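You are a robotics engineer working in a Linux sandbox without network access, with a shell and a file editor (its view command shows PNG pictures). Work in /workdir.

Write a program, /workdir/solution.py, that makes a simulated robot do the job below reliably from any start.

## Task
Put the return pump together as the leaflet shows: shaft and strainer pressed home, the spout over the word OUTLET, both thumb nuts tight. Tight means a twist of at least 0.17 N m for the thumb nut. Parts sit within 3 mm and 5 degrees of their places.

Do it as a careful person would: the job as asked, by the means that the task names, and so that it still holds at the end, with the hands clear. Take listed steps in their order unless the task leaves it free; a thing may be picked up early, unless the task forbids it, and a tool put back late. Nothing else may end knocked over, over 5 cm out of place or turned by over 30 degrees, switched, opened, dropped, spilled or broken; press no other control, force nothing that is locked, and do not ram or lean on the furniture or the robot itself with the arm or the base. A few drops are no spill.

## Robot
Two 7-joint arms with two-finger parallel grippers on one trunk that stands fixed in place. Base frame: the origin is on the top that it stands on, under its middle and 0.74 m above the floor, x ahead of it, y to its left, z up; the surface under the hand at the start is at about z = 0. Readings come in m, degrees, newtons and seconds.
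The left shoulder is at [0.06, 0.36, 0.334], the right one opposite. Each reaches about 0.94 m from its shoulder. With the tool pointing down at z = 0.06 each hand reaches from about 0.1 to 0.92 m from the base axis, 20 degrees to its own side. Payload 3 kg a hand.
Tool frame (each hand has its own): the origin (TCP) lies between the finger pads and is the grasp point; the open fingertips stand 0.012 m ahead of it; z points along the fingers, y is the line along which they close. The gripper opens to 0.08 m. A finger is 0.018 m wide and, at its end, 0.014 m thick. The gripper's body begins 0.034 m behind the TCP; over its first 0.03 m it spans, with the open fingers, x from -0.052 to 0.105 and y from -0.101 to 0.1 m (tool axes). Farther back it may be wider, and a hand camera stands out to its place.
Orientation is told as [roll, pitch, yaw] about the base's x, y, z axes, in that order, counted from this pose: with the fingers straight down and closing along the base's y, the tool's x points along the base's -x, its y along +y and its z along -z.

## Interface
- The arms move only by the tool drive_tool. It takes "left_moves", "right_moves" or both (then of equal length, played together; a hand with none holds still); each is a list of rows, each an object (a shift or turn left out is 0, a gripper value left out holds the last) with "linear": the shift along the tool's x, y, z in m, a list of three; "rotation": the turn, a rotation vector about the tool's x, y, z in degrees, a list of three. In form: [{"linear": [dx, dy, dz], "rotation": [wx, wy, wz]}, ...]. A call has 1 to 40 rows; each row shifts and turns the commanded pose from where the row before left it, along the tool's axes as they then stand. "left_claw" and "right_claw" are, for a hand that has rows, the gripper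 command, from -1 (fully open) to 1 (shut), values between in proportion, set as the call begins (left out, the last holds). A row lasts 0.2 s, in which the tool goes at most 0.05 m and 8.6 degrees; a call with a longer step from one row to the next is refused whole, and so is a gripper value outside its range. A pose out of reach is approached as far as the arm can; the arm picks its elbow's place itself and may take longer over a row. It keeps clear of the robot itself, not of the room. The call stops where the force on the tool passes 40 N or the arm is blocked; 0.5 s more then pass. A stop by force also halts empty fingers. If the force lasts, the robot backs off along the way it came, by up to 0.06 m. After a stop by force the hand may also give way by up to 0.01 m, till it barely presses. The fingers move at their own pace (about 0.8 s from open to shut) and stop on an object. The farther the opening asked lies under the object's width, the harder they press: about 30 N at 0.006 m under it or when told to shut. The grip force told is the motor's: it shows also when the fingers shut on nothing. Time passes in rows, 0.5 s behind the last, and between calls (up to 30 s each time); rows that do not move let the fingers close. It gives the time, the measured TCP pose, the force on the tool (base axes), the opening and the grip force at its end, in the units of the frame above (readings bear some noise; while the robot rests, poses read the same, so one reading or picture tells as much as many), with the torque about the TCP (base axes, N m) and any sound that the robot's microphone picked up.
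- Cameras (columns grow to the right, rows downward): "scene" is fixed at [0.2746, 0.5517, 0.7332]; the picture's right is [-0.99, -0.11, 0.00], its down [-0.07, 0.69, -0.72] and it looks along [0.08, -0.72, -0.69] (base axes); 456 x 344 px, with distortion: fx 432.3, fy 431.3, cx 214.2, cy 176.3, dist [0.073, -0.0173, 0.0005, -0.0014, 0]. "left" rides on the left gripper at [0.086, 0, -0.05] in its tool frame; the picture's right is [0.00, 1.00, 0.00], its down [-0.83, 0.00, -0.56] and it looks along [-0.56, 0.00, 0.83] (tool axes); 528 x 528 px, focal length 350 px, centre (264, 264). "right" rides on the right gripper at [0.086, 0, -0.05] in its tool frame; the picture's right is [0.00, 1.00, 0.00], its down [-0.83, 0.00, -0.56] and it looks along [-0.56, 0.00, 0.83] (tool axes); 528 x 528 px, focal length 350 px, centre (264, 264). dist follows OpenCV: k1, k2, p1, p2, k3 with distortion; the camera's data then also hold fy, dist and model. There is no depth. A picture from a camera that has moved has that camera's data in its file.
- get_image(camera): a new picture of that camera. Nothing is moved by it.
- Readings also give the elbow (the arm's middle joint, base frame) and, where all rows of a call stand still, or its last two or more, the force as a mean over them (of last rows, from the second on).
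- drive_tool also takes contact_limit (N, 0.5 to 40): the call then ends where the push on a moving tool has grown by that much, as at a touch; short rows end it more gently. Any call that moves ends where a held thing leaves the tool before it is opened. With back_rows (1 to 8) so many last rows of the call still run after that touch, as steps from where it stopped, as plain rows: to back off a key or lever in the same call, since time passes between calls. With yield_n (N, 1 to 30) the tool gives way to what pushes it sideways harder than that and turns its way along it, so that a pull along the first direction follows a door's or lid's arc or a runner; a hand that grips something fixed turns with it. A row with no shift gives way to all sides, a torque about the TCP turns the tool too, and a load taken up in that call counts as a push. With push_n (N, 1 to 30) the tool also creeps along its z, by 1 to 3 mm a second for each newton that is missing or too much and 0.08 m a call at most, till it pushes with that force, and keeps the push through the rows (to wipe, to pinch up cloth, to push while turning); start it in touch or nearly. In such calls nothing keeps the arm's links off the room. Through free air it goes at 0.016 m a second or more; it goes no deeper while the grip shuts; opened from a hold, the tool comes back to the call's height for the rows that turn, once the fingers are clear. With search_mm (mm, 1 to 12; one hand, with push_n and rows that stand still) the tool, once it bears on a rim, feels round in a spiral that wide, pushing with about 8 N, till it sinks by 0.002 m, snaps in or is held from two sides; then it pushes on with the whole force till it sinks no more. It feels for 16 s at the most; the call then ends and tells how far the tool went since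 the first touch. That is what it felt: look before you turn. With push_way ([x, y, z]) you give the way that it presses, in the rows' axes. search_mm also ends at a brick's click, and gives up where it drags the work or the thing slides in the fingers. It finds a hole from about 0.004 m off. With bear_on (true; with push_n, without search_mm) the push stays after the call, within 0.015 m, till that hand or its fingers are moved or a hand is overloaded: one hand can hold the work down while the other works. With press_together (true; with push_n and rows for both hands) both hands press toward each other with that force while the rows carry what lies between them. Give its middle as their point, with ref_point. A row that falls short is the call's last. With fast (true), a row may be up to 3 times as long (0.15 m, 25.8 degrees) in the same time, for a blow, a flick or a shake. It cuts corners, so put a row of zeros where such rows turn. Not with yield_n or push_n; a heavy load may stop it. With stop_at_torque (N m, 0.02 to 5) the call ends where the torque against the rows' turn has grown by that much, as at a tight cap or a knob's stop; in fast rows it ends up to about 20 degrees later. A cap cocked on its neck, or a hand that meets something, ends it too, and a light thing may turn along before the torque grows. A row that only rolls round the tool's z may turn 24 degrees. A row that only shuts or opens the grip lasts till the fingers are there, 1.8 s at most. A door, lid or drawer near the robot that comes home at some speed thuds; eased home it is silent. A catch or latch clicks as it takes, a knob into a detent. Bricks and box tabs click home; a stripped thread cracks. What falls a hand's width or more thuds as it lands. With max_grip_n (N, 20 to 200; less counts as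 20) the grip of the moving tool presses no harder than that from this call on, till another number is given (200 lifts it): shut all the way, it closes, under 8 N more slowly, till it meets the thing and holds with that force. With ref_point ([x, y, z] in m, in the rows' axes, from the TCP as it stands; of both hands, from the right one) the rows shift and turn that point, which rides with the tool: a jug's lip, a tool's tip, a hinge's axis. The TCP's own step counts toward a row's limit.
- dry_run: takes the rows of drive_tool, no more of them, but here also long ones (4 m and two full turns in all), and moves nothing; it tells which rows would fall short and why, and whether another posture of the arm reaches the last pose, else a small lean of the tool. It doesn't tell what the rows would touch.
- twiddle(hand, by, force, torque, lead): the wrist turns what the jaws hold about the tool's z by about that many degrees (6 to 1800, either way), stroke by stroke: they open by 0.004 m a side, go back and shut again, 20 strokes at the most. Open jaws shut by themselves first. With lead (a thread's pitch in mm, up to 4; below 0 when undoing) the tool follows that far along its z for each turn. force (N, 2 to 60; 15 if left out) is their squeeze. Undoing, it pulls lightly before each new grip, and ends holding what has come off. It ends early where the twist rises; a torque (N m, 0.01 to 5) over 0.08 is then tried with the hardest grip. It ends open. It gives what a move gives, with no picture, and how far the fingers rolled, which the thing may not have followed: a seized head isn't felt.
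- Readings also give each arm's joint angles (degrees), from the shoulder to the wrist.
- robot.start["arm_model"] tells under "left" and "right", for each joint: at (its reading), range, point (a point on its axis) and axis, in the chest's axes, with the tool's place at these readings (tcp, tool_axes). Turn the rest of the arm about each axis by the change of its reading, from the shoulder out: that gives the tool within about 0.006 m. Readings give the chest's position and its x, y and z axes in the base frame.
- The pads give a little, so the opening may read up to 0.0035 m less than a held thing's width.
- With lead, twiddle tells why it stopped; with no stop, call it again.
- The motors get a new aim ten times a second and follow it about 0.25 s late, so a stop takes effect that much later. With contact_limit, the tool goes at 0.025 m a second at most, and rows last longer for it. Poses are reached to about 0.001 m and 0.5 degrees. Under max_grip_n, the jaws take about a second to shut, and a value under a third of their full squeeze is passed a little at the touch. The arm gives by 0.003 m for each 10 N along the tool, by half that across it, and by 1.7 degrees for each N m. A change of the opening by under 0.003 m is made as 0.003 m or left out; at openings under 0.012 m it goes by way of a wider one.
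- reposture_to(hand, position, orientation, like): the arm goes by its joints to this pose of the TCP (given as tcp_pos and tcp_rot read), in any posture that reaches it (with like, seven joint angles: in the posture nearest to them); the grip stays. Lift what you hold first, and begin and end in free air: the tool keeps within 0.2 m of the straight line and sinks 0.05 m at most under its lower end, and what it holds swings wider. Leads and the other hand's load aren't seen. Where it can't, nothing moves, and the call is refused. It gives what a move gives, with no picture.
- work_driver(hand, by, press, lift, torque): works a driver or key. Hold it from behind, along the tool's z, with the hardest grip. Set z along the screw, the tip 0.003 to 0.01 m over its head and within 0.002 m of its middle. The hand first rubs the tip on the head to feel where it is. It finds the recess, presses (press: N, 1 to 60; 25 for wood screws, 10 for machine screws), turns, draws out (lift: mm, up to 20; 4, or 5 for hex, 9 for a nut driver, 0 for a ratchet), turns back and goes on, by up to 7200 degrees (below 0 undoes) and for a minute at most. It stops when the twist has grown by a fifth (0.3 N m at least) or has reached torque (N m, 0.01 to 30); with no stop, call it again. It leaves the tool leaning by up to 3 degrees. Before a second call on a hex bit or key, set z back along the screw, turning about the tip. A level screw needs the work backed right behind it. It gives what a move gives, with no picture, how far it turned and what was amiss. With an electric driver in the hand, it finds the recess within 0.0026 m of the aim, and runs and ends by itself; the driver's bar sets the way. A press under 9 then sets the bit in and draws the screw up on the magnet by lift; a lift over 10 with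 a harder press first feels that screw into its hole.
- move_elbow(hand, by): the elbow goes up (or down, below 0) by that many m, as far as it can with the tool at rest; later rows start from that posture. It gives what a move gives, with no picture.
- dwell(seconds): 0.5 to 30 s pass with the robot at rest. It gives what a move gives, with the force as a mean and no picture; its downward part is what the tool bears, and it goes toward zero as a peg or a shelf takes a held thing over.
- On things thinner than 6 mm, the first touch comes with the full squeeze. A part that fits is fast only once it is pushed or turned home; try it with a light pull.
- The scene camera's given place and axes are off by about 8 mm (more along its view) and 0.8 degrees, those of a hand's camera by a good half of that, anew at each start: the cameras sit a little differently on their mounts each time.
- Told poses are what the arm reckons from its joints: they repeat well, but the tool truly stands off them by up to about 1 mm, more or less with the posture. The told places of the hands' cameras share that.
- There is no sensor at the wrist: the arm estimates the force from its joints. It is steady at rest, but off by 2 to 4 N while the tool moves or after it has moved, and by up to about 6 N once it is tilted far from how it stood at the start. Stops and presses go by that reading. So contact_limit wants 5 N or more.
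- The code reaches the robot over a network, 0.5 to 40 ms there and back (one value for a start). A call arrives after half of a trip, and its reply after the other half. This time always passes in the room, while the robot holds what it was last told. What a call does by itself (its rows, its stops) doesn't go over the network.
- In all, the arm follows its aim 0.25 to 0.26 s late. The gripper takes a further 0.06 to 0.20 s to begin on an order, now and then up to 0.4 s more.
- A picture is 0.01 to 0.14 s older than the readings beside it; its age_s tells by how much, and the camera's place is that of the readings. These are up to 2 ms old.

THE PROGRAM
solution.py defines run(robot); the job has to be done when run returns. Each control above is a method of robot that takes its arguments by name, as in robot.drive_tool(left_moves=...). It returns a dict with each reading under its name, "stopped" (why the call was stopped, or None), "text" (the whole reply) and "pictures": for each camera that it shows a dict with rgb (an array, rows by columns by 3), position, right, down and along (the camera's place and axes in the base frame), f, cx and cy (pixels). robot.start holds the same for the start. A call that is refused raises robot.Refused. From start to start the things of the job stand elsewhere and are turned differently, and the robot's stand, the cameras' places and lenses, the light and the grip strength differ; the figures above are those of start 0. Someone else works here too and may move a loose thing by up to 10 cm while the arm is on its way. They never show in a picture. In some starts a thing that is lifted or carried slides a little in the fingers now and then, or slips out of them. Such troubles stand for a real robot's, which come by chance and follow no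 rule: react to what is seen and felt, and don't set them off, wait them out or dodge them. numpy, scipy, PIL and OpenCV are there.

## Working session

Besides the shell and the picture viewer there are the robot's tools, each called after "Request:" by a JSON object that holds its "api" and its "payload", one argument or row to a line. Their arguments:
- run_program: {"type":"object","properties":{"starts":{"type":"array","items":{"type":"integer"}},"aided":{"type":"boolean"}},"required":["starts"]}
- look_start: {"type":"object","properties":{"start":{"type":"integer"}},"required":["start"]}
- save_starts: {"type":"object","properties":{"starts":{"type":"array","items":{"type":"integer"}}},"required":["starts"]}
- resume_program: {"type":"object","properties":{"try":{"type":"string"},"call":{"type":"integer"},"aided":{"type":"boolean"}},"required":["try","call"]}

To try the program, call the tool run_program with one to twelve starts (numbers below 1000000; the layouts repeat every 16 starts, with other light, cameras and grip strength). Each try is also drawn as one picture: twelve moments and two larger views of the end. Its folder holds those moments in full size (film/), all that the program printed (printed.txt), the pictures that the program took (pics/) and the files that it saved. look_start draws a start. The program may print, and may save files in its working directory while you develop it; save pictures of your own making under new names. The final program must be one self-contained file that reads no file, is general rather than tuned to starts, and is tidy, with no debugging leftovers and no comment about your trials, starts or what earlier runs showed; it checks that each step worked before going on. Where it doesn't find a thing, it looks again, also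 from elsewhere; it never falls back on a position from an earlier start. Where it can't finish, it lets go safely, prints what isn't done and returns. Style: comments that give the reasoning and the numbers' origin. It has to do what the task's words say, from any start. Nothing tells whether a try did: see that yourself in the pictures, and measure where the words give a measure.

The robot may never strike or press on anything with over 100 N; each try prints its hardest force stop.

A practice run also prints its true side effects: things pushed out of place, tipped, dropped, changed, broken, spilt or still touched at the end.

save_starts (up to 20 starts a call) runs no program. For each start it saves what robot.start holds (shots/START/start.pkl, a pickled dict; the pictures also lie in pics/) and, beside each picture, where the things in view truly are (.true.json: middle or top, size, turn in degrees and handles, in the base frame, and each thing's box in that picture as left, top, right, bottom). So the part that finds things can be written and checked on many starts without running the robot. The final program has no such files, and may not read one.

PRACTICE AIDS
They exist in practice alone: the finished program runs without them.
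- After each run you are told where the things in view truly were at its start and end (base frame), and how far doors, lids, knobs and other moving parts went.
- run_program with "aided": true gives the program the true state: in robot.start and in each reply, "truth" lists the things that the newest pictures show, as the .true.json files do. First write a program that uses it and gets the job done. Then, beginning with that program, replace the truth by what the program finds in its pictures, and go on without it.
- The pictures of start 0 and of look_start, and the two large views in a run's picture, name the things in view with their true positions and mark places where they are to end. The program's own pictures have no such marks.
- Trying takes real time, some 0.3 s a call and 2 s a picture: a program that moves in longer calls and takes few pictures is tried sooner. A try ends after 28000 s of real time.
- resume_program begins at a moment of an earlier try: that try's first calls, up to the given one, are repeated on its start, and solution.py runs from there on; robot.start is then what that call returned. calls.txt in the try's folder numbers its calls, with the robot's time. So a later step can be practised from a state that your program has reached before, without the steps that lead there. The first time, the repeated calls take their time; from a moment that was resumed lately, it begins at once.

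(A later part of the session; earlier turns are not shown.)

```bash
cd /workdir; sed -n 1,520p solution.py
```

```text
"""Put the return pump together as its leaflet shows.

The order is shaft, impeller, seal ring, cover, both thumb nuts, strainer. The hand cameras look over
the bench, and measured outlines of the things are fitted to the pictures. Each part is taken by the
hand that reaches it best, seen in that hand together with the pump, felt into its seat, and seen
there before the next one is begun. A part that has been moved, or has slipped, is looked for again.
"""
import collections
import copy
import itertools
import re

import cv2
import numpy as np
from scipy.spatial.transform import Rotation

HANDS = ("left", "right")
EX, EY, EZ = np.eye(3)
MM = 0.001


class Trouble(Exception):
    """A step did not work; the text says what was seen or felt."""


# ------------------------------------------------------------------ geometry
# Poses are 4 x 4 matrices in the base frame, lengths in m, angles in degrees.

POINTING_DOWN = np.diag([-1.0, 1.0, -1.0])  # the tool's axes at [0, 0, 0]


def unit(v):
    return v / np.maximum(np.linalg.norm(v, axis=-1, keepdims=True), 1e-12)


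def length(v):
    return np.linalg.norm(v, axis=-1)


def turn(axis, degrees):
    """Rotation matrices about one axis, for one angle or an array of them."""
    angle = np.radians(np.asarray(degrees, float))[..., None, None]
    cross = np.cross(np.eye(3), axis)
    return np.eye(3) + np.sin(angle) * cross + (1 - np.cos(angle)) * (cross @ cross)


def pose(position=(0, 0, 0), axes=np.eye(3)):
    matrix = np.eye(4)
    matrix[:3, :3], matrix[:3, 3] = axes, position
    return matrix


def shifted(matrix, by):
    return pose(matrix[:3, 3] + by, matrix[:3, :3])


def apply(matrix, points):
    return np.asarray(points) @ matrix[:3, :3].T + matrix[:3, 3]


def inverse(matrix):
    return pose(-matrix[:3, :3].T @ matrix[:3, 3], matrix[:3, :3].T)


def rotvec(axes):
    return Rotation.from_matrix(axes).as_rotvec(degrees=True)


def from_rotvec(vector):
    return Rotation.from_rotvec(vector, degrees=True).as_matrix()


def angle_between(a, b):
    return np.degrees(np.arctan2(length(np.cross(a, b)), np.dot(a, b)))


def heading(v):
    return np.degrees(np.arctan2(v[1], v[0]))


def wrapped(degrees):
    return (degrees + 180) % 360 - 180


def apart(a, b):
    """The distance and the angle between two poses."""
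    return length(a[:3, 3] - b[:3, 3]), length(rotvec(a[:3, :3].T @ b[:3, :3]))


def between(a, b, share):
    """The pose that lies this share of the way from a to b."""
    axes = a[:3, :3] @ from_rotvec(share * rotvec(a[:3, :3].T @ b[:3, :3]))
    return pose(a[:3, 3] + share * (b[:3, 3] - a[:3, 3]), axes)


class Convex:
    """An obstacle bounded by planes. Near its edges the distance comes out too small, which is safe."""

    def __init__(self, frame, normals, offsets, top=0.0):
        self.top = top
        self.normals = np.asarray(normals, float) @ frame[:3, :3].T
        self.offsets = np.asarray(offsets, float) + self.normals @ frame[:3, 3]

    @classmethod
    def around(cls, frame, points, more_normals=()):
        """The hull of some points, bounded in 26 directions."""
        normals = [n for n in itertools.product((-1, 0, 1), repeat=3) if any(n)]
        normals = unit(np.array(normals + list(more_normals), float))
        return cls(frame, normals, (np.asarray(points) @ normals.T).max(0), apply(frame, points)[:, 2].max())

    @classmethod
    def box(cls, frame, low, high):
        return cls.around(frame, list(itertools.product(*zip(low, high))))

    @classmethod
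    def round(cls, frame, profile, sides=8):
        """A body of revolution with this outline of (radius, height) pairs."""
        turns = turn(EZ, np.arange(sides) * 360 / sides)
        (wide, low), (narrow, high) = profile[:2]
        return cls.around(frame, np.vstack([turns @ (radius, 0, z) for radius, z in profile]),
                          turns @ (high - low, 0, wide - narrow))

    def distance(self, points):
        return (points @ self.normals.T - self.offsets).max(-1)


# ------------------------------------------------------------------ the arms
# Link lengths, read from the joint points in robot.start["arm_model"].
UPPER_ARM, FOREARM, ELBOW_OFFSET, WRIST_OFFSET, WRIST_TO_TCP = 0.316, 0.384, 0.0825, 0.088, 0.207

# Balls that cover the right arm: (link, centre in that link's frame, radius), sized from pictures of it
# and from how near dry_run lets the other arm come. Link 0 is the foot, with its origin at the shoulder;
# link 7 is the tool.
BALLS = [(0, (0, 0, -0.30), 0.085), (0, (-0.07, 0, -0.31), 0.095), (0, (0, 0, -0.23), 0.07),
         (0, (0, 0, -0.16), 0.065), (0, (0, 0, -0.09), 0.07),
         (1, (0, -0.062, 0), 0.078), (1, (0, 0.062, 0), 0.078),
         (2, (0, 0, 0.09), 0.068), (2, (0, 0, 0.16), 0.062), (2, (0, 0, 0.23), 0.062),
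         (3, (0, -0.05, 0), 0.062), (3, (0, 0.05, 0), 0.062),
         (5, (0, 0, -0.30), 0.062), (5, (0, 0, -0.23), 0.06), (5, (0, 0.02, -0.16), 0.055),
         (5, (0, 0.065, -0.11), 0.04), (5, (0, 0.075, -0.06), 0.042), (5, (0, 0.07, 0), 0.055),
         (6, (0, 0, 0), 0.055), (6, (-0.088, 0, -0.03), 0.055), (6, (-0.088, 0, 0.02), 0.052),
         (7, (0, 0, -0.135), 0.05), (7, (-0.04, 0.045, -0.12), 0.033), (7, (-0.04, -0.045, -0.12), 0.033),
         (7, (0, -0.07, -0.068), 0.04), (7, (0, -0.025, -0.068), 0.042),
         (7, (0, 0.025, -0.068), 0.042), (7, (0, 0.07, -0.068), 0.04),
         (7, (-0.036, 0, -0.058), 0.03), (7, (0.052, 0, -0.075), 0.018), (7, (0.092, 0, -0.056), 0.026),
         (7, (0, -0.035, -0.012), 0.026), (7, (0, 0.035, -0.012), 0.026)]
BALL_LINK = np.array([ball[0] for ball in BALLS])
BALL_CENTRE = np.array([ball[1] for ball in BALLS], float)
BALL_RADIUS = np.array([ball[2] for ball in BALLS])
BALL_IS_HAND = (BALL_LINK == 7) & (BALL_CENTRE[:, 2] > -0.1)


def box_skin(low, high, spacing):
    """Points on the faces of a box."""
    ticks = [np.linspace(a, b, int(np.ceil((b - a) / spacing)) + 1) for a, b in zip(low, high)]
    points = np.array(list(itertools.product(*ticks)))
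    return points[(np.isclose(points, low) | np.isclose(points, high)).any(1)]


# The gripper's body, the lump on its back and its camera, in the tool's frame.
HAND_BOXES = [box_skin((-0.022, -0.102, -0.1), (0.022, 0.102, -0.034), 0.018),
              box_skin((-0.052, -0.02, -0.1), (0.03, 0.02, -0.036), 0.018),
              box_skin((0.072, -0.016, -0.075), (0.108, 0.016, -0.036), 0.018)]
HAND_SKIN = np.vstack(HAND_BOXES)
# A finger is 18 mm wide, 14 mm thick at its tip and 26 mm at its root.
FINGER = np.vstack([box_skin((-0.009, 0, -0.012), (0.009, 0.014, 0.012), 0.004),
                    box_skin((-0.011, 0.002, -0.034), (0.011, 0.026, -0.022), 0.012)])


def finger_skin(opening):
    """Points on both fingers."""
    finger = FINGER + EY * opening / 2
    return np.vstack([finger, finger * (1, -1, 1)])


class Arm:
    """Forward and inverse kinematics of one arm, in the joint angles that the robot tells."""

    def __init__(self, hand, start):
        model = start["arm_model"][hand]
        self.shoulder = np.array(model["point"][0]) + start["chest position"]
        self.low, self.high = np.array(model["range"]).T
        mirror = np.sign(model["axis"][0][2])  # the left arm is the right one's mirror image
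        self.sign = np.array([mirror, 1, mirror, 1, mirror, 1, mirror])
        self.centres = BALL_CENTRE * (1, mirror, 1)

    def frames(self, joints):
        """Axes and origins of links 0 to 7, for rows of joint angles."""
        q = np.atleast_2d(joints) * self.sign
        axes = [np.broadcast_to(np.eye(3), (len(q), 3, 3))]
        for k in range(7):
            axes.append(axes[-1] @ turn(EY if k % 2 else EZ, q[:, k]))
        shoulder = np.broadcast_to(self.shoulder, (len(q), 3))
        elbow = shoulder + axes[3] @ (ELBOW_OFFSET, 0, UPPER_ARM)
        wrist = elbow + axes[4] @ (-ELBOW_OFFSET, 0, FOREARM)
        tcp = wrist + axes[6] @ (-WRIST_OFFSET, 0, WRIST_TO_TCP)
        return np.stack(axes, 1), np.stack([shoulder] * 3 + [elbow] * 2 + [wrist] * 2 + [tcp], 1)

    def tool(self, joints):
        axes, origins = self.frames(joints)
        return pose(origins[0, 7], axes[0, 7])

    def balls(self, joints):
        axes, origins = self.frames(joints)
        return origins[:, BALL_LINK] + np.einsum("nbij,bj->nbi", axes[:, BALL_LINK], self.centres)

    def slack(self, joints):
        """How far each posture is from its nearest joint stop."""
        return np.minimum(joints - self.low, self.high - joints).min(-1)

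    def postures(self, tool, step=4.0):
        """Postures that reach a pose: with the last joint fixed, the others follow in closed form."""
        q7 = np.arange(self.low[6], self.high[6], step) * self.sign[6]
        axes6 = tool[:3, :3] @ turn(EZ, -q7)
        to_shoulder = self.shoulder - (tool[:3, 3] - axes6 @ (-WRIST_OFFSET, 0, WRIST_TO_TCP))
        upper, fore = np.hypot(UPPER_ARM, ELBOW_OFFSET), np.hypot(FOREARM, ELBOW_OFFSET)
        straight = np.arctan2(ELBOW_OFFSET, UPPER_ARM) + np.arctan2(ELBOW_OFFSET, FOREARM)
        found = []
        with np.errstate(invalid="ignore"):
            # The distance from wrist to shoulder sets the elbow's bend.
            cosine = (length(to_shoulder) ** 2 - upper ** 2 - fore ** 2) / (2 * upper * fore)
            q4 = np.degrees(straight + np.arccos(cosine))
            v4 = -turn(EY, -q4) @ (ELBOW_OFFSET, 0, UPPER_ARM) - (-ELBOW_OFFSET, 0, FOREARM)
            v6 = np.einsum("nji,nj->ni", axes6, to_shoulder)
            # That same line, seen from links 4 and 6, sets the two joints between them.
            spread = np.arccos(v4[:, 2] / np.hypot(v6[:, 0], v6[:, 2]))
            for wrist_side in (1, -1):
                q6 = np.degrees(np.arctan2(-v6[:, 0], v6[:, 2]) + wrist_side * spread)
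                v5 = np.einsum("nij,nj->ni", turn(EY, q6), v6)
                q5 = np.degrees(np.arctan2(0, v4[:, 0]) - np.arctan2(v5[:, 1], v5[:, 0]))
                axes3 = axes6 @ turn(EY, -q6) @ turn(EZ, -q5) @ turn(EY, -q4)
                for side in (1, -1):
                    q1 = np.degrees(np.arctan2(side * axes3[:, 1, 2], side * axes3[:, 0, 2]))
                    q2 = side * np.degrees(np.arccos(np.clip(axes3[:, 2, 2], -1, 1)))
                    q3 = np.degrees(np.arctan2(side * axes3[:, 2, 1], -side * axes3[:, 2, 0]))
                    found.append(np.c_[q1, q2, q3, q4, q5, q6, q7])
        joints = np.vstack(found) * self.sign
        joints = joints[np.isfinite(joints).all(1)]
        joints = self.low + (joints - self.low) % 360
        return joints[self.slack(joints) > 0]

    def jacobian(self, joints):
        axes, origins = self.frames(joints)
        about = np.stack([axes[:, k + 1, :, 1 if k % 2 else 2] for k in range(7)], 1) * self.sign[:, None]
        through = origins[:, [0, 0, 0, 4, 5, 5, 7]]
        return np.concatenate([np.cross(about, origins[:, 7:] - through), about], 2).transpose(0, 2, 1)

    def nearby(self, joints, tool):
        """The postures next to the given ones that reach a pose; NaN where there is none."""
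        joints = np.atleast_2d(joints).astype(float)
        for _ in range(6):
            axes, origins = self.frames(joints)
            twist = np.radians(rotvec(tool[:3, :3] @ axes[:, 7].transpose(0, 2, 1)))
            miss = np.c_[tool[:3, 3] - origins[:, 7], twist]
            jacobian = self.jacobian(joints)
            square = jacobian @ jacobian.transpose(0, 2, 1) + 1e-5 * np.eye(6)
            step = jacobian.transpose(0, 2, 1) @ np.linalg.solve(square, miss[..., None])
            joints = joints + np.clip(np.degrees(step[..., 0]), -20, 20)
        joints[length(miss) > 0.002] = np.nan
        return joints


# ------------------------------------------------------------------ moving without knocking things
OPEN = 0.08  # the gripper's full opening
STILL = {"linear": [0, 0, 0], "rotation": [0, 0, 0]}
NO_LOAD = np.zeros((0, 3))
# The trunk as the hand cameras show it: a round foot, a bracket and a pole that leans back by 7 degrees.
TRUNK = [Convex.round(pose(), ((0.049, 0), (0.049, 0.055), (0.04, 0.09))),
         Convex.box(pose(), (-0.135, -0.026, 0.088), (0.072, 0.026, 0.108)),
         Convex.box(pose((-0.012, 0, 0.1), turn(EY, -7)), (-0.022, -0.022, 0), (0.022, 0.022, 1.0))]
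# The robot keeps a hand out of a cone round each arm's foot; dry_run tells its size.
FEET = [Convex.round(pose((0.06, side * 0.36, 0)), ((0.1, 0), (0.086, 0.14)), 24) for side in (1, -1)]
# A wall stands behind the bench, beyond the leaflet.
WALL = Convex(pose(), [-EX], [-0.78])
# Folded out to its own side, an arm leaves the whole work area to the other one.
PARKED = np.array([-95.0, -15, 0, 125, 0, 70, 0])
# A posture in the middle of the work area, with all joints far from their stops.
READY = np.array([35.0, 10, 0, 125, 0, 45, -45])
# Loose parts stand up to 92 mm tall and may have been moved, so free travel stays above them.
TRAVEL_FLOOR = 0.095
TRAVEL_MARGIN = 0.025
# The robot keeps its own distance from itself: a little in straight moves, more when it changes posture.
OWN_MARGIN, REPOSTURE_MARGIN = 0.01, 0.022
# Pairs of balls of one arm that can meet.
_near, _far = np.meshgrid(np.arange(len(BALLS)), np.arange(len(BALLS)), indexing="ij")
_can_meet = (((BALL_LINK[_near] <= 2) & (BALL_LINK[_far] >= 5) & (BALL_CENTRE[_far, 2] > -0.2))
             | (np.isin(BALL_LINK[_near], (3, 5)) & (BALL_CENTRE[_near, 2] < -0.1) & BALL_IS_HAND[_far]))
SELF_PAIRS = _near[_can_meet], _far[_can_meet]


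def other(hand):
    return HANDS[1 - HANDS.index(hand)]


def shortfall(value, wanted):
    """0 from the wanted value on, rising to 1 where nothing is left."""
    return np.clip(1 - value / wanted, 0, None) ** 2


class Mover:
    """Both arms, the obstacles known so far, and the robot's latest readings."""

    def __init__(self, robot):
        self.robot = robot
        self.now = dict(robot.start)
        self.arms = {hand: Arm(hand, robot.start) for hand in HANDS}
        self.obstacles = {}  # name: Convex pieces
        self.load = dict.fromkeys(HANDS, NO_LOAD)  # points of a held part, tool frame
        self.aim = dict.fromkeys(HANDS)  # the commanded pose of each tool, where it is known
        self.trail = dict.fromkeys(HANDS, ())  # the waypoints of each arm's last travel
        self.setbacks = []  # (hand, tool pose) of grips and seats that did not work out
        self.sounds = []  # of catches: "snap" as one takes, "pop" as it lets go
        self.random = np.random.default_rng(0)

    def call(self, control, **arguments):
        try:
            reply = getattr(self.robot, control)(**arguments)
        except self.robot.Refused as refusal:
            raise Trouble(f"{control} was refused: {refusal}") from refusal
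        self.now = {**{name: value for name, value in self.now.items() if "mean" not in name}, **reply}
        self.sounds += re.findall("snap|pop", str(reply.get("heard", "")))
        return reply

    def tool(self, hand):
        axes = Rotation.from_euler("xyz", self.now[hand + "_tcp_rot"], degrees=True).as_matrix()
        return pose(self.now[hand + "_tcp_pos"], axes @ POINTING_DOWN)

    def joints(self, hand):
        return np.array(self.now[hand + "_joint angles"], float)

    def gap(self, hand):
        return self.now[hand + "_finger_gap"]

    def force(self, hand):
        """The mean force on the tool at rest, which is steady; a move that ends with resting rows tells it too."""
        if hand + "_mean force" not in self.now:
            self.drive(hand, [STILL] * 3)
        return np.array(self.now[hand + "_mean force"], float)

    # -- clearances

    def pieces(self, skip=()):
        return [piece for name, pieces in self.obstacles.items() if name not in skip for piece in pieces] + [WALL]

    def hand_room(self, tool, opening, skip=()):
        """Clearance of the gripper's body, and of its fingers, which may come close to the table."""
        rooms = []
        for skin, lift in ((HAND_SKIN, 0.0), (finger_skin(opening), 0.01)):
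            points = apply(tool, skin)
            rooms += [points[:, 2].min() + lift] + [p.distance(points).min() for p in self.pieces(skip)]
            rooms += [p.distance(points).min() - 4 * MM for p in TRUNK]
            rooms += [p.distance(points).min() + lift for p in FEET]
        return min(rooms)

    def arm_room(self, hand, joints, travelling=True, neighbour=None, own_margin=REPOSTURE_MARGIN):
        """Clearance of each posture; at work the gripper itself is left to hand_room."""
        arm = self.arms[hand]
        balls = arm.balls(joints)
        near, far = SELF_PAIRS
        room = (length(balls[:, near] - balls[:, far]) - BALL_RADIUS[near] - BALL_RADIUS[far]).min(1)
        moving = BALL_LINK > 0
        centres, radii, is_hand = balls[:, moving], BALL_RADIUS[moving], BALL_IS_HAND[moving]
        if len(self.load[hand]):
            axes, origins = arm.frames(joints)
            held = origins[:, 7:] + self.load[hand] @ axes[:, 7].transpose(0, 2, 1)
            fixed = BALL_LINK <= 2
            room = np.minimum(room, (length(held[:, :, None] - balls[:, None, fixed])
                                     - BALL_RADIUS[fixed]).min((1, 2)))
            centres = np.concatenate([centres, held], 1)
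            radii, is_hand = np.r_[radii, np.zeros(held.shape[1])], np.r_[is_hand, np.ones(held.shape[1], bool)]
        others = self.arms[other(hand)].balls(self.joints(other(hand)) if neighbour is None else neighbour)[0]
        room = np.minimum(room, (length(centres[:, :, None] - others) - radii[:, None] - BALL_RADIUS).min((1, 2)))
        if not travelling:
            centres, radii = centres[:, ~is_hand], radii[~is_hand]
        for piece in TRUNK:
            room = np.minimum(room, (piece.distance(centres) - radii).min(1))
        room = room - own_margin
        floor = TRAVEL_FLOOR - TRAVEL_MARGIN if travelling else 0.0
        room = np.minimum(room, (centres[..., 2] - floor - radii).min(1))
        for piece in self.pieces():
            room = np.minimum(room, (piece.distance(centres) - radii).min(1))
        return room

    def best_posture(self, hand, tools, start=None):
        """Cost and posture at the first of some poses that the arm is to pass in straight lines."""
        arm, neighbour = self.arms[hand], self.parked(other(hand), tools[-1][:3, 3])
        joints = arm.postures(tools[-1], step=6.0)
        joints = joints[arm.slack(joints) > 3]
        cost = np.zeros(len(joints))
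        for k, tool in enumerate(tools[::-1]):
            if k and len(joints):
                joints = arm.nearby(joints, tool)
                reached = np.nan_to_num(arm.slack(joints), nan=-1) > 3
                joints, cost = joints[reached], cost[reached]
            if not len(joints):
                return np.inf, None
            room = self.arm_room(hand, joints, k == len(tools) - 1, neighbour, OWN_MARGIN)
            # Near a singular posture the arm follows straight lines badly and misjudges forces.
            agility = np.linalg.svd(arm.jacobian(joints) * np.array([1, 1, 1, 0.3, 0.3, 0.3])[:, None])[1][:, -1]
            here = 6 * shortfall(room, 0.04) + 4 * shortfall(arm.slack(joints), 22) + 6 * shortfall(agility, 0.07)
            joints, cost = joints[room > 0.004], np.maximum(cost, here)[room > 0.004]
        if not len(joints):
            return np.inf, None
        # Prefer the elbow up, as the robot itself does, and a short way there.
        start = self.joints(hand) if start is None else start
        cost = cost + (joints[:, 2] / 90) ** 2 + (joints[:, 1] / 120) ** 2 + np.abs(joints - start).max(1) / 300
        return cost.min(), joints[cost.argmin()]

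    # -- travel in joint space

    def path(self, hand, goal):
        """Joint waypoints with clear straight ways between them: a low detour, else two growing trees."""
        arm, start = self.arms[hand], self.joints(hand)
        ends = np.array([start, goal])
        end_room = self.arm_room(hand, ends)

        def clear(a, b):
            way = np.linspace(a, b, int(np.abs(b - a).max() / 2) + 2)
            # The margin builds up gradually from an end that is itself close to something.
            from_ends = np.abs(way[:, None] - ends).max(2)
            wanted = np.minimum(TRAVEL_MARGIN, (end_room - 0.003 + from_ends * 0.0006).min(1))
            return (self.arm_room(hand, way) >= wanted).all()

        if clear(start, goal):
            return [goal]
        detours = start + self.random.uniform(0.1, 0.9, (400, 1)) * (goal - start)
        detours += self.random.normal(size=(400, 7)) * np.linspace(3, 30, 400)[:, None]
        detours = detours[(arm.slack(detours) > 5) & (self.arm_room(hand, detours) > TRAVEL_MARGIN)]
        effort = length(detours[:, None] - ends).sum(1) + 300 * arm.frames(detours)[1][:, 7, 2]
        for detour in detours[effort.argsort()[:80]]:
            if clear(start, detour) and clear(detour, goal):
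                return [detour, goal]
        trees = [[[start]], [[goal]]]  # each branch lists the waypoints from its root
        for point in self.trail[hand][::-1]:  # the way that led into a narrow place also leads out of it
            if clear(trees[0][-1][-1], point):
                trees[0].append(trees[0][-1] + [point])
        for attempt in range(900):
            grown, facing = trees[attempt % 2], trees[1 - attempt % 2]
            aim = self.random.normal(ends[attempt % 2] * 0.5 + ends.mean(0) * 0.5, 25 + attempt / 10)
            aim = np.clip(aim, arm.low + 8, arm.high - 8)
            branch = min(grown, key=lambda b: length(b[-1] - aim))
            point = branch[-1] + (aim - branch[-1]) * min(1, self.random.uniform(15, 70) / length(aim - branch[-1]))
            if not clear(branch[-1], point):
                continue
            grown.append(branch + [point])
            partner = min(facing, key=lambda b: length(b[-1] - point))
            if clear(point, partner[-1]):
                way = grown[-1] + partner[::-1]
                way = way[::-1] if attempt % 2 else way
                short, k = [], 0
                while k < len(way) - 1:
                    k = next(j for j in range(len(way) - 1, k, -1) if j == k + 1 or clear(way[k], way[j]))
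                    short.append(way[k])
                return short
        raise Trouble(f"no clear way for the {hand} arm")

    def travel(self, hand, goal):
        """Go to a posture, in legs so short that the robot takes each by the direct way that was checked."""
        corners, self.trail[hand] = self.path(hand, goal), []
        for corner in corners:
            start = self.joints(hand)
            self.trail[hand].append(start)
            if np.abs(corner - start).max() > 1:
                for joints in np.linspace(start, corner, int(np.abs(corner - start).max() / 50) + 2)[1:]:
                    self.leg(hand, joints)

    def leg(self, hand, joints, halve=2):
        """Rows carry a part gently, but only reposture_to also sets the elbow; each stands in for the other."""
        arm = self.arms[hand]
        tools = [arm.tool(q) for q in np.linspace(self.joints(hand), joints, 5)[1:]]
        elbow_up = max(abs(self.joints(hand)[2]), abs(joints[2])) < 60  # else rows stray from the checked postures
        if len(self.load[hand]) and elbow_up and self.in_reach(hand, *tools):
            self.glide(hand, *tools, step=0.02)
            if np.abs(self.joints(hand) - joints).max() < 12:
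                return
        angles = Rotation.from_matrix(tools[-1][:3, :3] @ POINTING_DOWN).as_euler("xyz", degrees=True)
        try:
            reply = self.call("reposture_to", hand=hand, position=tools[-1][:3, 3].tolist(),
                              orientation=angles.tolist(), like=joints.tolist())
        except Trouble:
            if halve and np.abs(self.joints(hand) - joints).max() > 15:
                self.leg(hand, (self.joints(hand) + joints) / 2, halve - 1)
                return self.leg(hand, joints, halve - 1)
            reply = self.glide(hand, tools[-1])
        self.aim[hand] = None if reply["stopped"] else tools[-1]
        if reply["stopped"] or np.abs(self.joints(hand) - joints).max() > 35:
            raise Trouble(f"the {hand} arm did not arrive: {reply['stopped']}")

    def parked(self, hand, point):
        """The posture in which this arm is least in the way of work at a point: turned right away from it."""
        here, way = self.joints(hand), (point - self.arms[hand].shoulder)[:2] * (1, self.arms[hand].sign[0])
        folded = here[0] < -75 and np.abs(here - PARKED)[1:].max() < 20
        if len(self.load[hand]) or (folded and length(way) > 0.33):
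            return here  # with a part in its hand, too, it stays where it is
        return PARKED if length(way) > 0.33 else np.r_[np.clip(heading(way) - 180, -150, -80), PARKED[1:]]

    def make_way(self, hand, point):
        """Park the other arm, so that this one can work at a point."""
        goal = self.parked(other(hand), point)
        if np.abs(self.joints(other(hand)) - goal).max() > 20:
            self.travel(other(hand), goal)

    def go(self, hand, way):
        """Bring a hand to the first of some poses, in a posture from which it can pass through the others."""
        try:
            self.make_way(hand, way[-1][:3, 3])
            joints = self.best_posture(hand, way)[1]
            if joints is None:
                raise Trouble(f"the {hand} arm has no posture for that")
            self.travel(hand, joints)
        except Trouble:
            self.setbacks.append((hand, way[-1]))
            raise

    # -- straight moves

    def commanded(self, hand):
        """Rows count from the commanded pose, which friction and contact keep a little off the true one."""
        return self.tool(hand) if self.aim[hand] is None else self.aim[hand]
```

```bash
cd /workdir; sed -n 520,1000p solution.py
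```

```text
    def rows(self, hand, targets, step):
        """The robot rounds each row to 0.1 mm, so what one row loses by that is made up in the next."""
        rows, start = [], self.commanded(hand)
        here = start
        for target in targets:
            distance, angle = apart(start, target)
            count = int(max(distance / step, angle / 8) - 0.01) + 1
            for k in range(1, count + 1):
                move = inverse(here) @ between(start, target, k / count)
                linear, rotation = move[:3, 3].round(4), rotvec(move[:3, :3]).round(1)
                rows.append({"linear": linear.tolist(), "rotation": rotation.tolist()})
                here = here @ pose(linear, from_rotvec(rotation))
            start = target
        return rows

    def drive(self, hand, rows, opening=None, **options):
        if opening is not None:
            options[hand + "_claw"] = float(np.clip(1 - 2 * opening / OPEN, -1, 1))
        reply = self.call("drive_tool", **{hand + "_moves": rows}, **options)
        if reply["stopped"] or "push_n" in options or "out of reach" in reply["text"]:
            self.aim[hand] = None
        elif self.aim[hand] is not None:
            for row in rows:
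                self.aim[hand] = self.aim[hand] @ pose(row["linear"], from_rotvec(row["rotation"]))
        return reply

    def line(self, hand, *targets, step=0.025, rest=0, **options):
        """Go through some poses in straight lines, unless something stops the hand."""
        self.aim[hand] = self.commanded(hand)
        rows = self.rows(hand, targets, step) + [STILL] * rest
        for first in range(0, len(rows), 40):
            reply = self.drive(hand, rows[first:first + 40], **options)
            if self.aim[hand] is None:
                break
        return reply

    def glide(self, hand, *targets, **options):
        """A straight move that is to meet nothing."""
        reply = self.line(hand, *targets, **options)
        if reply["stopped"] or length((self.tool(hand) - targets[-1])[:3, 3]) > 6 * MM:
            self.aim[hand] = None
            raise Trouble(f"the {hand} hand did not arrive: {reply['stopped'] or 'out of reach'}")
        return reply

    def in_reach(self, hand, *targets):
        rows = self.rows(hand, targets, 0.04)
        return len(rows) <= 40 and "fall short" not in self.call("dry_run", **{hand + "_moves": rows})["text"]

    def fingers(self, hand, opening, **options):
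        return self.drive(hand, [STILL], opening, **options)


# ------------------------------------------------------------------ shapes, for finding things by their outlines
# A tone weighs log red, green and blue so that a material stands out from what is around it.
# Only differences across an edge are used, so the light and a camera's colour cast drop out.
WHITE, BLACK, BLUE, ORANGE, WOOD, PAPER = range(6)
TONES = np.array([[1.2, 1.2, 1.2], [-0.7, -0.7, -0.7], [-1.6, 0, 1.6], [2.2, -2.2, 0], [3.5, 0, -3.5],
                  [4.5, 1, -3.5]], np.float32)
NO_TONE = -1
SHADED = -2  # an upright white face, which may look just like the bench


def circle(radius, z, spacing):
    """Points and tangents of a circle about the z axis."""
    count = max(16, int(2 * np.pi * radius / spacing))
    axes = turn(EZ, np.arange(count) * 360 / count)
    return axes[:, :, 0] * radius + EZ * z, axes[:, :, 1]


def segment(a, b, spacing):
    """Points and tangents of a straight edge, short of its corners."""
    count = max(2, int(length(b - a) / spacing))
    return np.linspace(a, b, count + 2)[1:-1], np.tile(unit(b - a), (count, 1))


def slab(eye, rays, low, high):
    """Where rays enter and leave the space between two parallel planes."""
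    rays = np.where(np.abs(rays) < 1e-12, 1e-12, rays)
    a, b = (low - eye) / rays, (high - eye) / rays
    return np.minimum(a, b), np.maximum(a, b)


class Cylinder:
    """A cylinder about the z axis of its frame; sizes in mm."""

    def __init__(self, tone, diameter, bottom, top, at=(0, 0, 0), axes=np.eye(3)):
        self.tone, self.frame = tone, pose(np.array(at) * MM, axes)
        self.radius, self.bottom, self.top = diameter * MM / 2, bottom * MM, top * MM
        self.corners = np.vstack([circle(self.radius, z, 1)[0] for z in (self.bottom, self.top)])

    def edges(self, eye, spacing):
        lines = [circle(self.radius, z, spacing) for z in (self.bottom, self.top)]
        if length(eye[:2]) > self.radius:
            for side in (1, -1):
                grazed = heading(eye) + side * np.degrees(np.arccos(self.radius / length(eye[:2])))
                foot = turn(EZ, grazed) @ EX * self.radius
                lines.append(segment(foot + EZ * self.bottom, foot + EZ * self.top, spacing))
        return lines

    def hit(self, eye, rays):
        a, b = (rays[:, :2] ** 2).sum(1) + 1e-18, rays[:, :2] @ eye[:2]
        square = b * b - a * (eye[:2] @ eye[:2] - self.radius ** 2)
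        root = np.sqrt(np.maximum(square, 0))
        enter, leave = slab(eye[2], rays[:, 2], self.bottom, self.top)
        enter, leave = np.maximum(enter, (-b - root) / a), np.minimum(leave, (-b + root) / a)
        return np.where((square > 0) & (enter < leave), enter, np.inf)


class Block:
    """A box; sizes in mm."""

    def __init__(self, tone, size, bottom, top, at=(0, 0, 0), axes=np.eye(3)):
        self.tone, self.frame = tone, pose(np.array(at) * MM, axes)
        self.low = np.array([-size[0] / 2, -size[1] / 2, bottom]) * MM
        self.high = np.array([size[0] / 2, size[1] / 2, top]) * MM
        self.corners = np.array(list(itertools.product(*zip(self.low, self.high))))

    def edges(self, eye, spacing):
        return [segment(a, b, spacing) for a, b in itertools.combinations(self.corners, 2) if (a != b).sum() == 1]

    def hit(self, eye, rays):
        enter, leave = slab(eye, rays, self.low, self.high)
        return np.where(enter.max(1) < leave.min(1), enter.max(1), np.inf)


class Torus:
    """A ring of round section about the z axis; sizes in mm."""

    def __init__(self, tone, diameter, thickness, z=0):
        self.tone, self.frame = tone, pose((0, 0, z * MM))
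        self.radius, self.tube = diameter * MM / 2, thickness * MM / 2
        self.corners = np.vstack([circle(self.radius + self.tube, z, 1)[0] for z in (-self.tube, self.tube)])

    def edges(self, eye, spacing):
        core, tangents = circle(self.radius, 0, spacing)
        sideways = unit(np.cross(tangents, core - eye)) * self.tube
        return [(core + sideways, tangents), (core - sideways, tangents)]

    def hit(self, eye, rays):
        core = circle(self.radius, 0, self.tube / 2)[0] - eye
        along = rays @ core.T
        return np.where((core ** 2).sum(1) - along ** 2 < self.tube ** 2, along, np.inf).min(1)


class Shape:
    """Solids, and marks: the rims of holes and steps, which show within one material."""

    def __init__(self, *solids, marks=(), screens=(), ends=()):
        self.solids, self.marks, self.screens = list(solids), list(marks), list(screens)
        self.on_its_side = Shape(*solids, *ends) if ends else self
        self.by_tone = True
        self.corners = np.vstack([apply(solid.frame, solid.corners) for solid in solids])
        self.middle = (self.corners.min(0) + self.corners.max(0)) / 2

    def among(self, screen, where, by_tone=True):
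        """The same shape, partly hidden by another one that has this pose in its frame.

        Seen from the side, against anything at all, its tones tell nothing and only its edges count.
        """
        shape = Shape(*self.solids, marks=self.marks, screens=joined((screen, where)).solids)
        shape.by_tone = by_tone
        return shape

    def by_edges(self):
        """The same shape, to be known by its edges alone."""
        shape = Shape(*self.solids, marks=self.marks, ends=self.on_its_side.solids[len(self.solids):])
        shape.by_tone = shape.on_its_side.by_tone = False
        return shape

    def first_hit(self, eye, points):
        """Distance and tone of what the eye sees towards each point."""
        rays, solids = unit(points - eye), self.solids + self.screens
        hits = np.array([solid.hit(apply(inverse(solid.frame), eye), rays @ solid.frame[:3, :3]) for solid in solids])
        tones = np.array([solid.tone for solid in solids])[hits.argmin(0)]
        return hits.min(0), np.where(np.isfinite(hits.min(0)), tones, NO_TONE)

    def outline(self, eye, spacing):
        """Visible edge points, the direction out of the material at each, and that material's tone."""
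        points, tangents, tones = [], [], []
        for solid in self.solids:
            for line, along in solid.edges(apply(inverse(solid.frame), eye), spacing):
                points.append(apply(solid.frame, line))
                tangents.append(along @ solid.frame[:3, :3].T)
                tones.append(np.full(len(line), solid.tone))
        for diameter, centre in self.marks:
            line, along = circle(diameter * MM / 2, 0, spacing)
            points.append(line + np.array(centre) * MM)
            tangents.append(along)
            tones.append(np.full(len(line), NO_TONE))
        points, tones = np.vstack(points), np.concatenate(tones)
        outward = unit(np.cross(np.vstack(tangents), points - eye))
        # Look just past each edge on both sides: it shows where its own material ends there.
        distance = length(points - eye)
        far_a, tone_a = self.first_hit(eye, points + 0.15 * MM * outward)
        far_b, tone_b = self.first_hit(eye, points - 0.15 * MM * outward)
        in_front = np.maximum(far_a, far_b) > distance - 1.0 * MM
        shows = (tones == NO_TONE) | ((tone_a != tone_b) & ((tone_a == tones) | (tone_b == tones)))
        outward = np.where((tone_a == tones)[:, None], -outward, outward)
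        keep = in_front & shows
        return points[keep], outward[keep], np.where(self.by_tone & (tones >= 0), tones, NO_TONE)[keep]


def joined(*placed):
    """One shape out of (shape, pose) pairs; marks need the poses to be upright."""
    solids, marks = [], []
    for shape, where in placed:
        for solid in shape.solids:
            solids.append(copy.copy(solid))
            solids[-1].frame = where @ solid.frame
        marks += [(diameter, apply(where, np.array(centre) * MM) / MM) for diameter, centre in shape.marks]
    return Shape(*solids, marks=marks)


# ------------------------------------------------------------------ pictures
# Where a hand's camera is meant to sit; its axes are the picture's right, down and the line of sight.
CAMERA_ON_TOOL = pose((0.086, 0, -0.05), turn(EY, -34.3) @ turn(EZ, 90))


def viewpoint(target, distance, azimuth, elevation):
    """The tool pose whose camera looks at a target, towards that azimuth and that far below level."""
    along, right = turn(EZ, azimuth) @ turn(EY, elevation) @ EX, turn(EZ, azimuth) @ EY
    eye = pose(np.asarray(target) - distance * along, np.c_[right, np.cross(along, right), along])
    return eye @ inverse(CAMERA_ON_TOOL)


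class Mount:
    """How far a hand's camera truly sits off its told place; all its pictures share this."""

    def __init__(self):
        self.error = np.eye(4)
        self.known = False


class View:
    """A hand camera's picture, with what is known to be in the way."""

    def __init__(self, picture, mount, tool, opening, limbs):
        left, _, right = np.linalg.svd(np.c_[picture["right"], picture["down"], picture["along"]])
        self.told, self.mount, self.tool = pose(picture["position"], left @ right), mount, tool
        self.focal, self.centre = picture["f"], np.array([picture["cx"], picture["cy"]]) - 0.5
        self.rgb = cv2.GaussianBlur(np.asarray(picture["rgb"], np.float32), (0, 0), 0.6)
        self.log = np.log(self.rgb + 6)  # the offset keeps the grain of dark areas from counting
        self.size = self.rgb.shape[0]
        self.fingers = [apply(tool, points) for points in np.split(finger_skin(opening), 2)]
        self.limbs, self.slopes = limbs, None

    def coarse(self, factor):
        """The same picture with larger pixels, in which a rough guess of a big thing already matches."""
        small = copy.copy(self)
        small.size = self.size // factor
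        whole = self.rgb[:small.size * factor, :small.size * factor]
        small.rgb = cv2.resize(whole, (small.size, small.size), interpolation=cv2.INTER_AREA)
        small.log, small.slopes = np.log(small.rgb + 6), None
        small.focal, small.centre = self.focal / factor, (self.centre + 0.5) / factor - 0.5
        return small

    @property
    def eye(self):
        return self.told @ self.mount.error

    def project(self, points):
        local = apply(inverse(self.eye), points)
        return local[..., :2] / np.maximum(local[..., 2:], 0.01) * self.focal + self.centre

    def pixel_size(self, point):
        return max(apply(inverse(self.eye), point)[2], 0.01) / self.focal

    def onto_level(self, pixels, z):
        """Where the rays through some pixels meet a level plane."""
        flat = (np.asarray(pixels, float) - self.centre) / self.focal
        rays = np.concatenate([flat, np.ones_like(flat[..., :1])], -1) @ self.eye[:3, :3].T
        return self.eye[:3, 3] + rays * (z - self.eye[2, 3]) / np.minimum(rays[..., 2:], -0.05)

    def sample(self, image, pixels):
        """Values of an image between its pixels."""
        flat = np.asarray(pixels, np.float32).reshape(-1, 1, 2)
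        values = [cv2.remap(image, flat[k:k + 30000], None, cv2.INTER_LINEAR, borderMode=cv2.BORDER_REPLICATE)
                  for k in range(0, len(flat), 30000)]
        return np.concatenate(values or [[]]).reshape(pixels.shape[:-1] + image.shape[2:])

    def free(self, blockers=(), within=np.inf):
        """1 where no finger hides the picture, nor an arm or other blocker nearer than a distance."""
        mask = np.zeros((self.size, self.size), np.float32)
        mask[2:-2, 2:-2] = 1
        for points in self.fingers + [p for p in self.limbs + list(blockers)
                                      if length(p - self.eye[:3, 3]).min() < within]:
            ahead = points[apply(inverse(self.eye), points)[:, 2] > 0.02]
            if len(ahead) > 2:
                cv2.fillConvexPoly(mask, cv2.convexHull(self.project(ahead).round().astype(np.int32)), 0)
        return cv2.erode(mask, np.ones((3, 3)), iterations=int(self.focal * (0.007 if self.mount.known else 0.014)))

    def outline(self, shape, where, spacing):
        """A shape's edges here: points in space, pixels, outward normals in the picture, and tones."""
        spacing = spacing * self.pixel_size(apply(where, shape.middle))
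        shape = shape.on_its_side if abs(where[2, 2]) < 0.5 else shape
        points, outward, tones = shape.outline(apply(inverse(where), self.eye[:3, 3]), spacing)
        points, outward = apply(where, points), outward @ where[:3, :3].T
        pixels = self.project(points)
        along = self.project(points + MM * np.cross(outward, unit(points - self.eye[:3, 3]))) - pixels
        normals = unit(along[:, ::-1] * (1, -1))
        normals *= np.sign((normals * (self.project(points + MM * outward) - pixels)).sum(1))[:, None]
        return points, pixels, normals, tones

    def contrast(self, pixels, normals, tones, inside=1.3, outside=2.0):
        """From -1 to 1: how plainly each material ends at these pixels."""
        step = self.sample(self.log, pixels - inside * normals) - self.sample(self.log, pixels + outside * normals)
        return np.clip((step * TONES[tones]).sum(-1), -1, 1)

    def edge_directions(self, pixels):
        """Edges of any colours as vectors of length up to 1, at twice their angle, so up and down count the same."""
        if self.slopes is None:
            dx, dy = cv2.Sobel(self.log, -1, 1, 0) / 8, cv2.Sobel(self.log, -1, 0, 1) / 8
            self.slopes = np.dstack([(dx * dx - dy * dy).sum(2), (2 * dx * dy).sum(2)])
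            self.slopes /= (dx * dx + dy * dy).sum(2, keepdims=True) + 0.03 ** 2  # the grain stays under 0.03
        return self.sample(self.slopes, pixels)

    def edge_agreement(self, pixels, normals):
        """From -1 to 1: how plainly an edge runs along at these pixels; clutter averages 0."""
        x, y = normals.T
        return (self.edge_directions(pixels) * np.c_[x * x - y * y, 2 * x * y]).sum(-1)

    def edges_near(self, pixels, normals, tones, reach):
        """The offset along each normal to the likeliest edge, and how much to trust it."""
        offsets = np.arange(-reach - 2, reach + 2.1, 0.5)
        line = pixels[:, None] + offsets[:, None] * normals[:, None]
        along = normals[:, None, ::-1] * (1, -1)
        colour = sum(self.sample(self.rgb, line + k * along) for k in (-1.2, 0, 1.2)) / 3
        slope = length(colour[:, 2:] - colour[:, :-2])
        before, peak, after = slope[:, 2:-4], slope[:, 3:-3], slope[:, 4:-2]
        step = np.log((colour[:, :-8] + 6) / (colour[:, 8:] + 6))
        agrees = np.clip((step * TONES[tones][:, None]).sum(-1), 0, 1)
        # White parts have shaded sides that may be darker than the background; marks go either way.
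        agrees = np.maximum(agrees, np.where(tones == WHITE, 0.25, 0)[:, None])
        agrees[tones == NO_TONE] = 0.7
        trust = ((peak >= before) & (peak > after)) * agrees * peak ** 2 / (peak ** 2 + 9 ** 2)
        offsets = offsets[4:-4]
        rows, best = np.arange(len(pixels)), (trust * np.exp(-0.7 * (offsets / reach) ** 2)).argmax(1)
        before, peak, after = before[rows, best], peak[rows, best], after[rows, best]
        fraction = np.clip((after - before) / np.maximum(2 * (2 * peak - before - after), 1e-6), -0.5, 0.5)
        return offsets[best] + 0.5 * fraction, trust[rows, best]


def fit(shape, where, views, spread, blockers=(), reaches=(6, 4, 3, 2, 2), axes=np.eye(3), mount=None, masks=None):
    """Move a shape until its outline lies on the edges in some pictures.

    spread: how far it may be off, as three shifts (m) and three turns (degrees) along the given axes.
    mount: a camera mount whose error is found along with it.
    Returns the pose and the share of its visible outline that has an edge under it.
    """
    # The mounts are told to be off by about 5 mm and half a degree.
    spread = np.r_[spread, np.array([0.005] * 3 + [0.5] * 3) * (mount is not None)]
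    spread = np.maximum(spread, 1e-7) * np.tile([1, 1, 1] + [np.pi / 180] * 3, 2)
    middle = apply(where, shape.middle)
    masks = masks or [view.free(blockers, length(middle - view.eye[:3, 3])) for view in views]
    moved, support = np.zeros(12), 0.0
    for reach in reaches:
        slopes, offsets, trusts = [], [], []
        middle = apply(where, shape.middle)
        for view, mask in zip(views, masks):
            points, pixels, normals, tones = view.outline(shape, where, 3.0)
            seen = view.sample(mask, pixels) > 0.99
            if seen.sum() < 12:
                continue
            points, pixels, normals, tones = points[seen], pixels[seen], normals[seen], tones[seen]
            offset, trust = view.edges_near(pixels, normals, tones, reach)
            # How far each edge moves in the picture as the shape, or the camera, shifts and turns.
            local = apply(inverse(view.eye), points)
            pull = np.c_[normals, -(normals * local[:, :2]).sum(1) / local[:, 2]] * view.focal / local[:, 2:]
            world = pull @ view.eye[:3, :3].T
            camera = -np.c_[pull, np.cross(local, pull)] * (view.mount is mount)
            slopes.append(np.c_[world @ axes, np.cross(points - middle, world) @ axes, camera])
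            offsets.append(offset)
            trusts.append(trust)
        if not slopes:
            return where, 0.0
        slopes, offsets, trusts = np.vstack(slopes) * spread, np.concatenate(offsets), np.concatenate(trusts)
        step = np.zeros(12)
        for tolerance in np.geomspace(reach, max(0.6, reach / 4), 6):
            # Neighbouring edge points share their errors, so each counts as good to 2 px only.
            weights = trusts / (1 + ((offsets - slopes @ step) / tolerance) ** 2) ** 2 / 2 ** 2
            step = np.linalg.solve((slopes.T * weights) @ slopes + np.eye(12), slopes.T @ (weights * offsets) - moved)
        support = np.mean((trusts > 0.12) & (np.abs(offsets - slopes @ step) < 1.2))
        moved += step
        step = step * spread
        about = pose(middle + axes @ step[:3], from_rotvec(np.degrees(axes @ step[3:6])))
        where = about @ pose(-middle) @ where
        if mount is not None:
            mount.error = mount.error @ pose(step[6:9], from_rotvec(np.degrees(step[9:])))
    return where, support


def match(shape, where, views, masks, shifts):
    """How well a shape's outline is borne out at each of some shifts, and how much of it is in view."""
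    total, count = np.zeros(len(shifts)), np.zeros(len(shifts))
    for view, mask in zip(views, masks):
        if not view.sample(mask, view.project(apply(where, shape.corners[::3]) + shifts[::7, None])).any():
            continue
        points, _, normals, tones = view.outline(shape, where, 4.0)
        used = (tones != NO_TONE) | (not shape.by_tone)
        if used.any():
            pixels, normals = view.project(points[used] + shifts[:, None]), normals[used]
            seen = view.sample(mask, pixels)
            if shape.by_tone:
                plain = view.contrast(pixels, normals, tones[used])
            else:
                plain = view.edge_agreement(pixels, normals)
            total += (seen * plain).mean(1)
            count += seen.mean(1)
    return total / np.maximum(count, 0.8), count


def grid(low, high, step):
    """Level points between two corners, as rows by columns by 3."""
    x, y = np.meshgrid(*[np.arange(a, b + step / 2, step) for a, b in zip(low, high)], indexing="ij")
    return np.dstack([x, y, 0 * x])


def best_match(shape, guesses, views, masks, reach, step):
    """The best of some poses, each tried at all level shifts up to a reach."""
    reach = np.broadcast_to(reach, 2)
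    shifts = grid(-reach, reach, step).reshape(-1, 3)
    scores = np.array([match(shape, where, views, masks, shifts)[0] for where in guesses])
    guess, shift = np.unravel_index(scores.argmax(), scores.shape)
    return shifted(guesses[guess], shifts[shift])


def patches(view, pixels, seen, tone, thickness):
    """How much a grid of pixels looks like patches of a tone, so many cells thick."""
    if tone == NO_TONE:
        # Where edges of different directions meet, something lies; straight edges and grain cancel.
        edges = view.edge_directions(pixels) * seen[..., None]
        edges *= length(edges)[..., None]
        return cv2.blur(length(edges), (thickness // 2,) * 2) - length(cv2.blur(edges, (thickness // 2,) * 2))
    # Colours count relative to the bench, which fills most of any picture; white and black have no hue.
    colour = view.sample(view.log, pixels)
    colour = cv2.blur(colour - np.median(colour[seen > 0], 0), (max(1, thickness // 4),) * 2)
    shade = colour @ TONES[tone] - 4 * np.ptp(colour, axis=2) * (tone in (WHITE, BLACK)) - (tone == ORANGE)
    # What is much thicker than the patch is background.
    shade = cv2.morphologyEx(np.maximum(shade, 0), cv2.MORPH_TOPHAT, np.ones((2 * thickness + 3,) * 2))
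    return np.minimum(shade, 1.5)


def spots(views, masks, low, high, tone, height, thickness, extent):
    """Places, best first, where all pictures show a patch of this tone and size at this height."""
    cell = 1.5 * MM if tone == NO_TONE else 3 * MM
    points = grid(low, high, cell) + EZ * height
    total, count = np.zeros((2,) + points.shape[:2], np.float32)
    for view, mask in zip(views, masks):
        pixels = view.project(points)
        seen = view.sample(mask, pixels)
        if (seen > 0).sum() >= 100:
            total, count = total + seen * patches(view, pixels, seen, tone, int(thickness / cell)), count + seen
    size = 2 * int(extent / 2 / cell) + 1
    disc = cv2.getStructuringElement(cv2.MORPH_ELLIPSE, (size, size)).astype(np.float32)
    score = cv2.GaussianBlur(cv2.filter2D(total / (count + 1), -1, disc / disc.sum()), (0, 0), size / 8)
    peaks = (score >= cv2.dilate(score, disc.astype(np.uint8))) & (score > max(0.15 * score.max(), 0.01))
    return points[peaks][np.argsort(-score[peaks])][:, :2]


# ------------------------------------------------------------------ the things of the job
# Sizes are in mm, measured in close pictures from several sides. A part's z axis points up once it
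# is fitted, and its origin is the middle of its lower end. The word OUTLET is on the body's -y side.
DECK, COLLAR_TOP, STUD_TOP, STUD_X = 83.5, 90.0, 101.5, 46.0
BODY = Shape(Block(WOOD, (175.5, 123.2), 0, 10.4), Block(BLACK, (107.2, 77.1), 10.4, DECK),
             Block(BLACK, (114.4, 77.1), 10.4, 80.3), Block(BLACK, (107.2, 82.5), 10.4, 80.3),
             Cylinder(BLACK, 47.1, 80, COLLAR_TOP),
             *[Cylinder(WHITE, 5.9, 80, STUD_TOP, (side * STUD_X, 0, 0)) for side in (1, -1)],
             marks=[(47.1, (0, 0, COLLAR_TOP)), (41.2, (0, 0, COLLAR_TOP)), (27, (0, 0, DECK))])
# The board that the shaft stands on, in a socket, and the ring lies on, across two rails.
HOLDER = Shape(Block(WOOD, (169.4, 79.4), 0, 9.9), Cylinder(WOOD, 20, 9, 28.5, (-57.7, 0, 0)),
               *[Block(WOOD, (75, 5), 9, 18.9, (35, side * 15, 0)) for side in (1, -1)])
SHAFT_ON_HOLDER, RING_ON_HOLDER = pose((-0.0577, 0, 0.0099)), pose((0.035, 0, 0.0189))
# The leaflet is an A3 sheet that leans back on a prop; its front is on the -y side.
LEAFLET = Shape(Block(PAPER, (420, 1), 0, 298, (0, -96, 0), turn(EX, -27.5)))
LEAFLET_CORNERS = np.array([(x, y, z) for x in (-0.21, 0.21) for y, z in ((-0.097, 0), (0.045, 0.267), (0.1, 0))])

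SHAFT = Shape(Cylinder(WHITE, 6, 0, 82))
SHAFT_END = Shape(Cylinder(WHITE, 6, 81.5, 82))  # lit from above, a standing shaft is bright only here
IMPELLER = Shape(Cylinder(BLACK, 25.2, 0, 43.6), Cylinder(WHITE, 37.6, 43.6, 46), Cylinder(WHITE, 38, 60.6, 62),
                 Cylinder(WHITE, 12.5, 46, 65), marks=[(22, (0, 0, 62)), (6.7, (0, 0, 65))],
```

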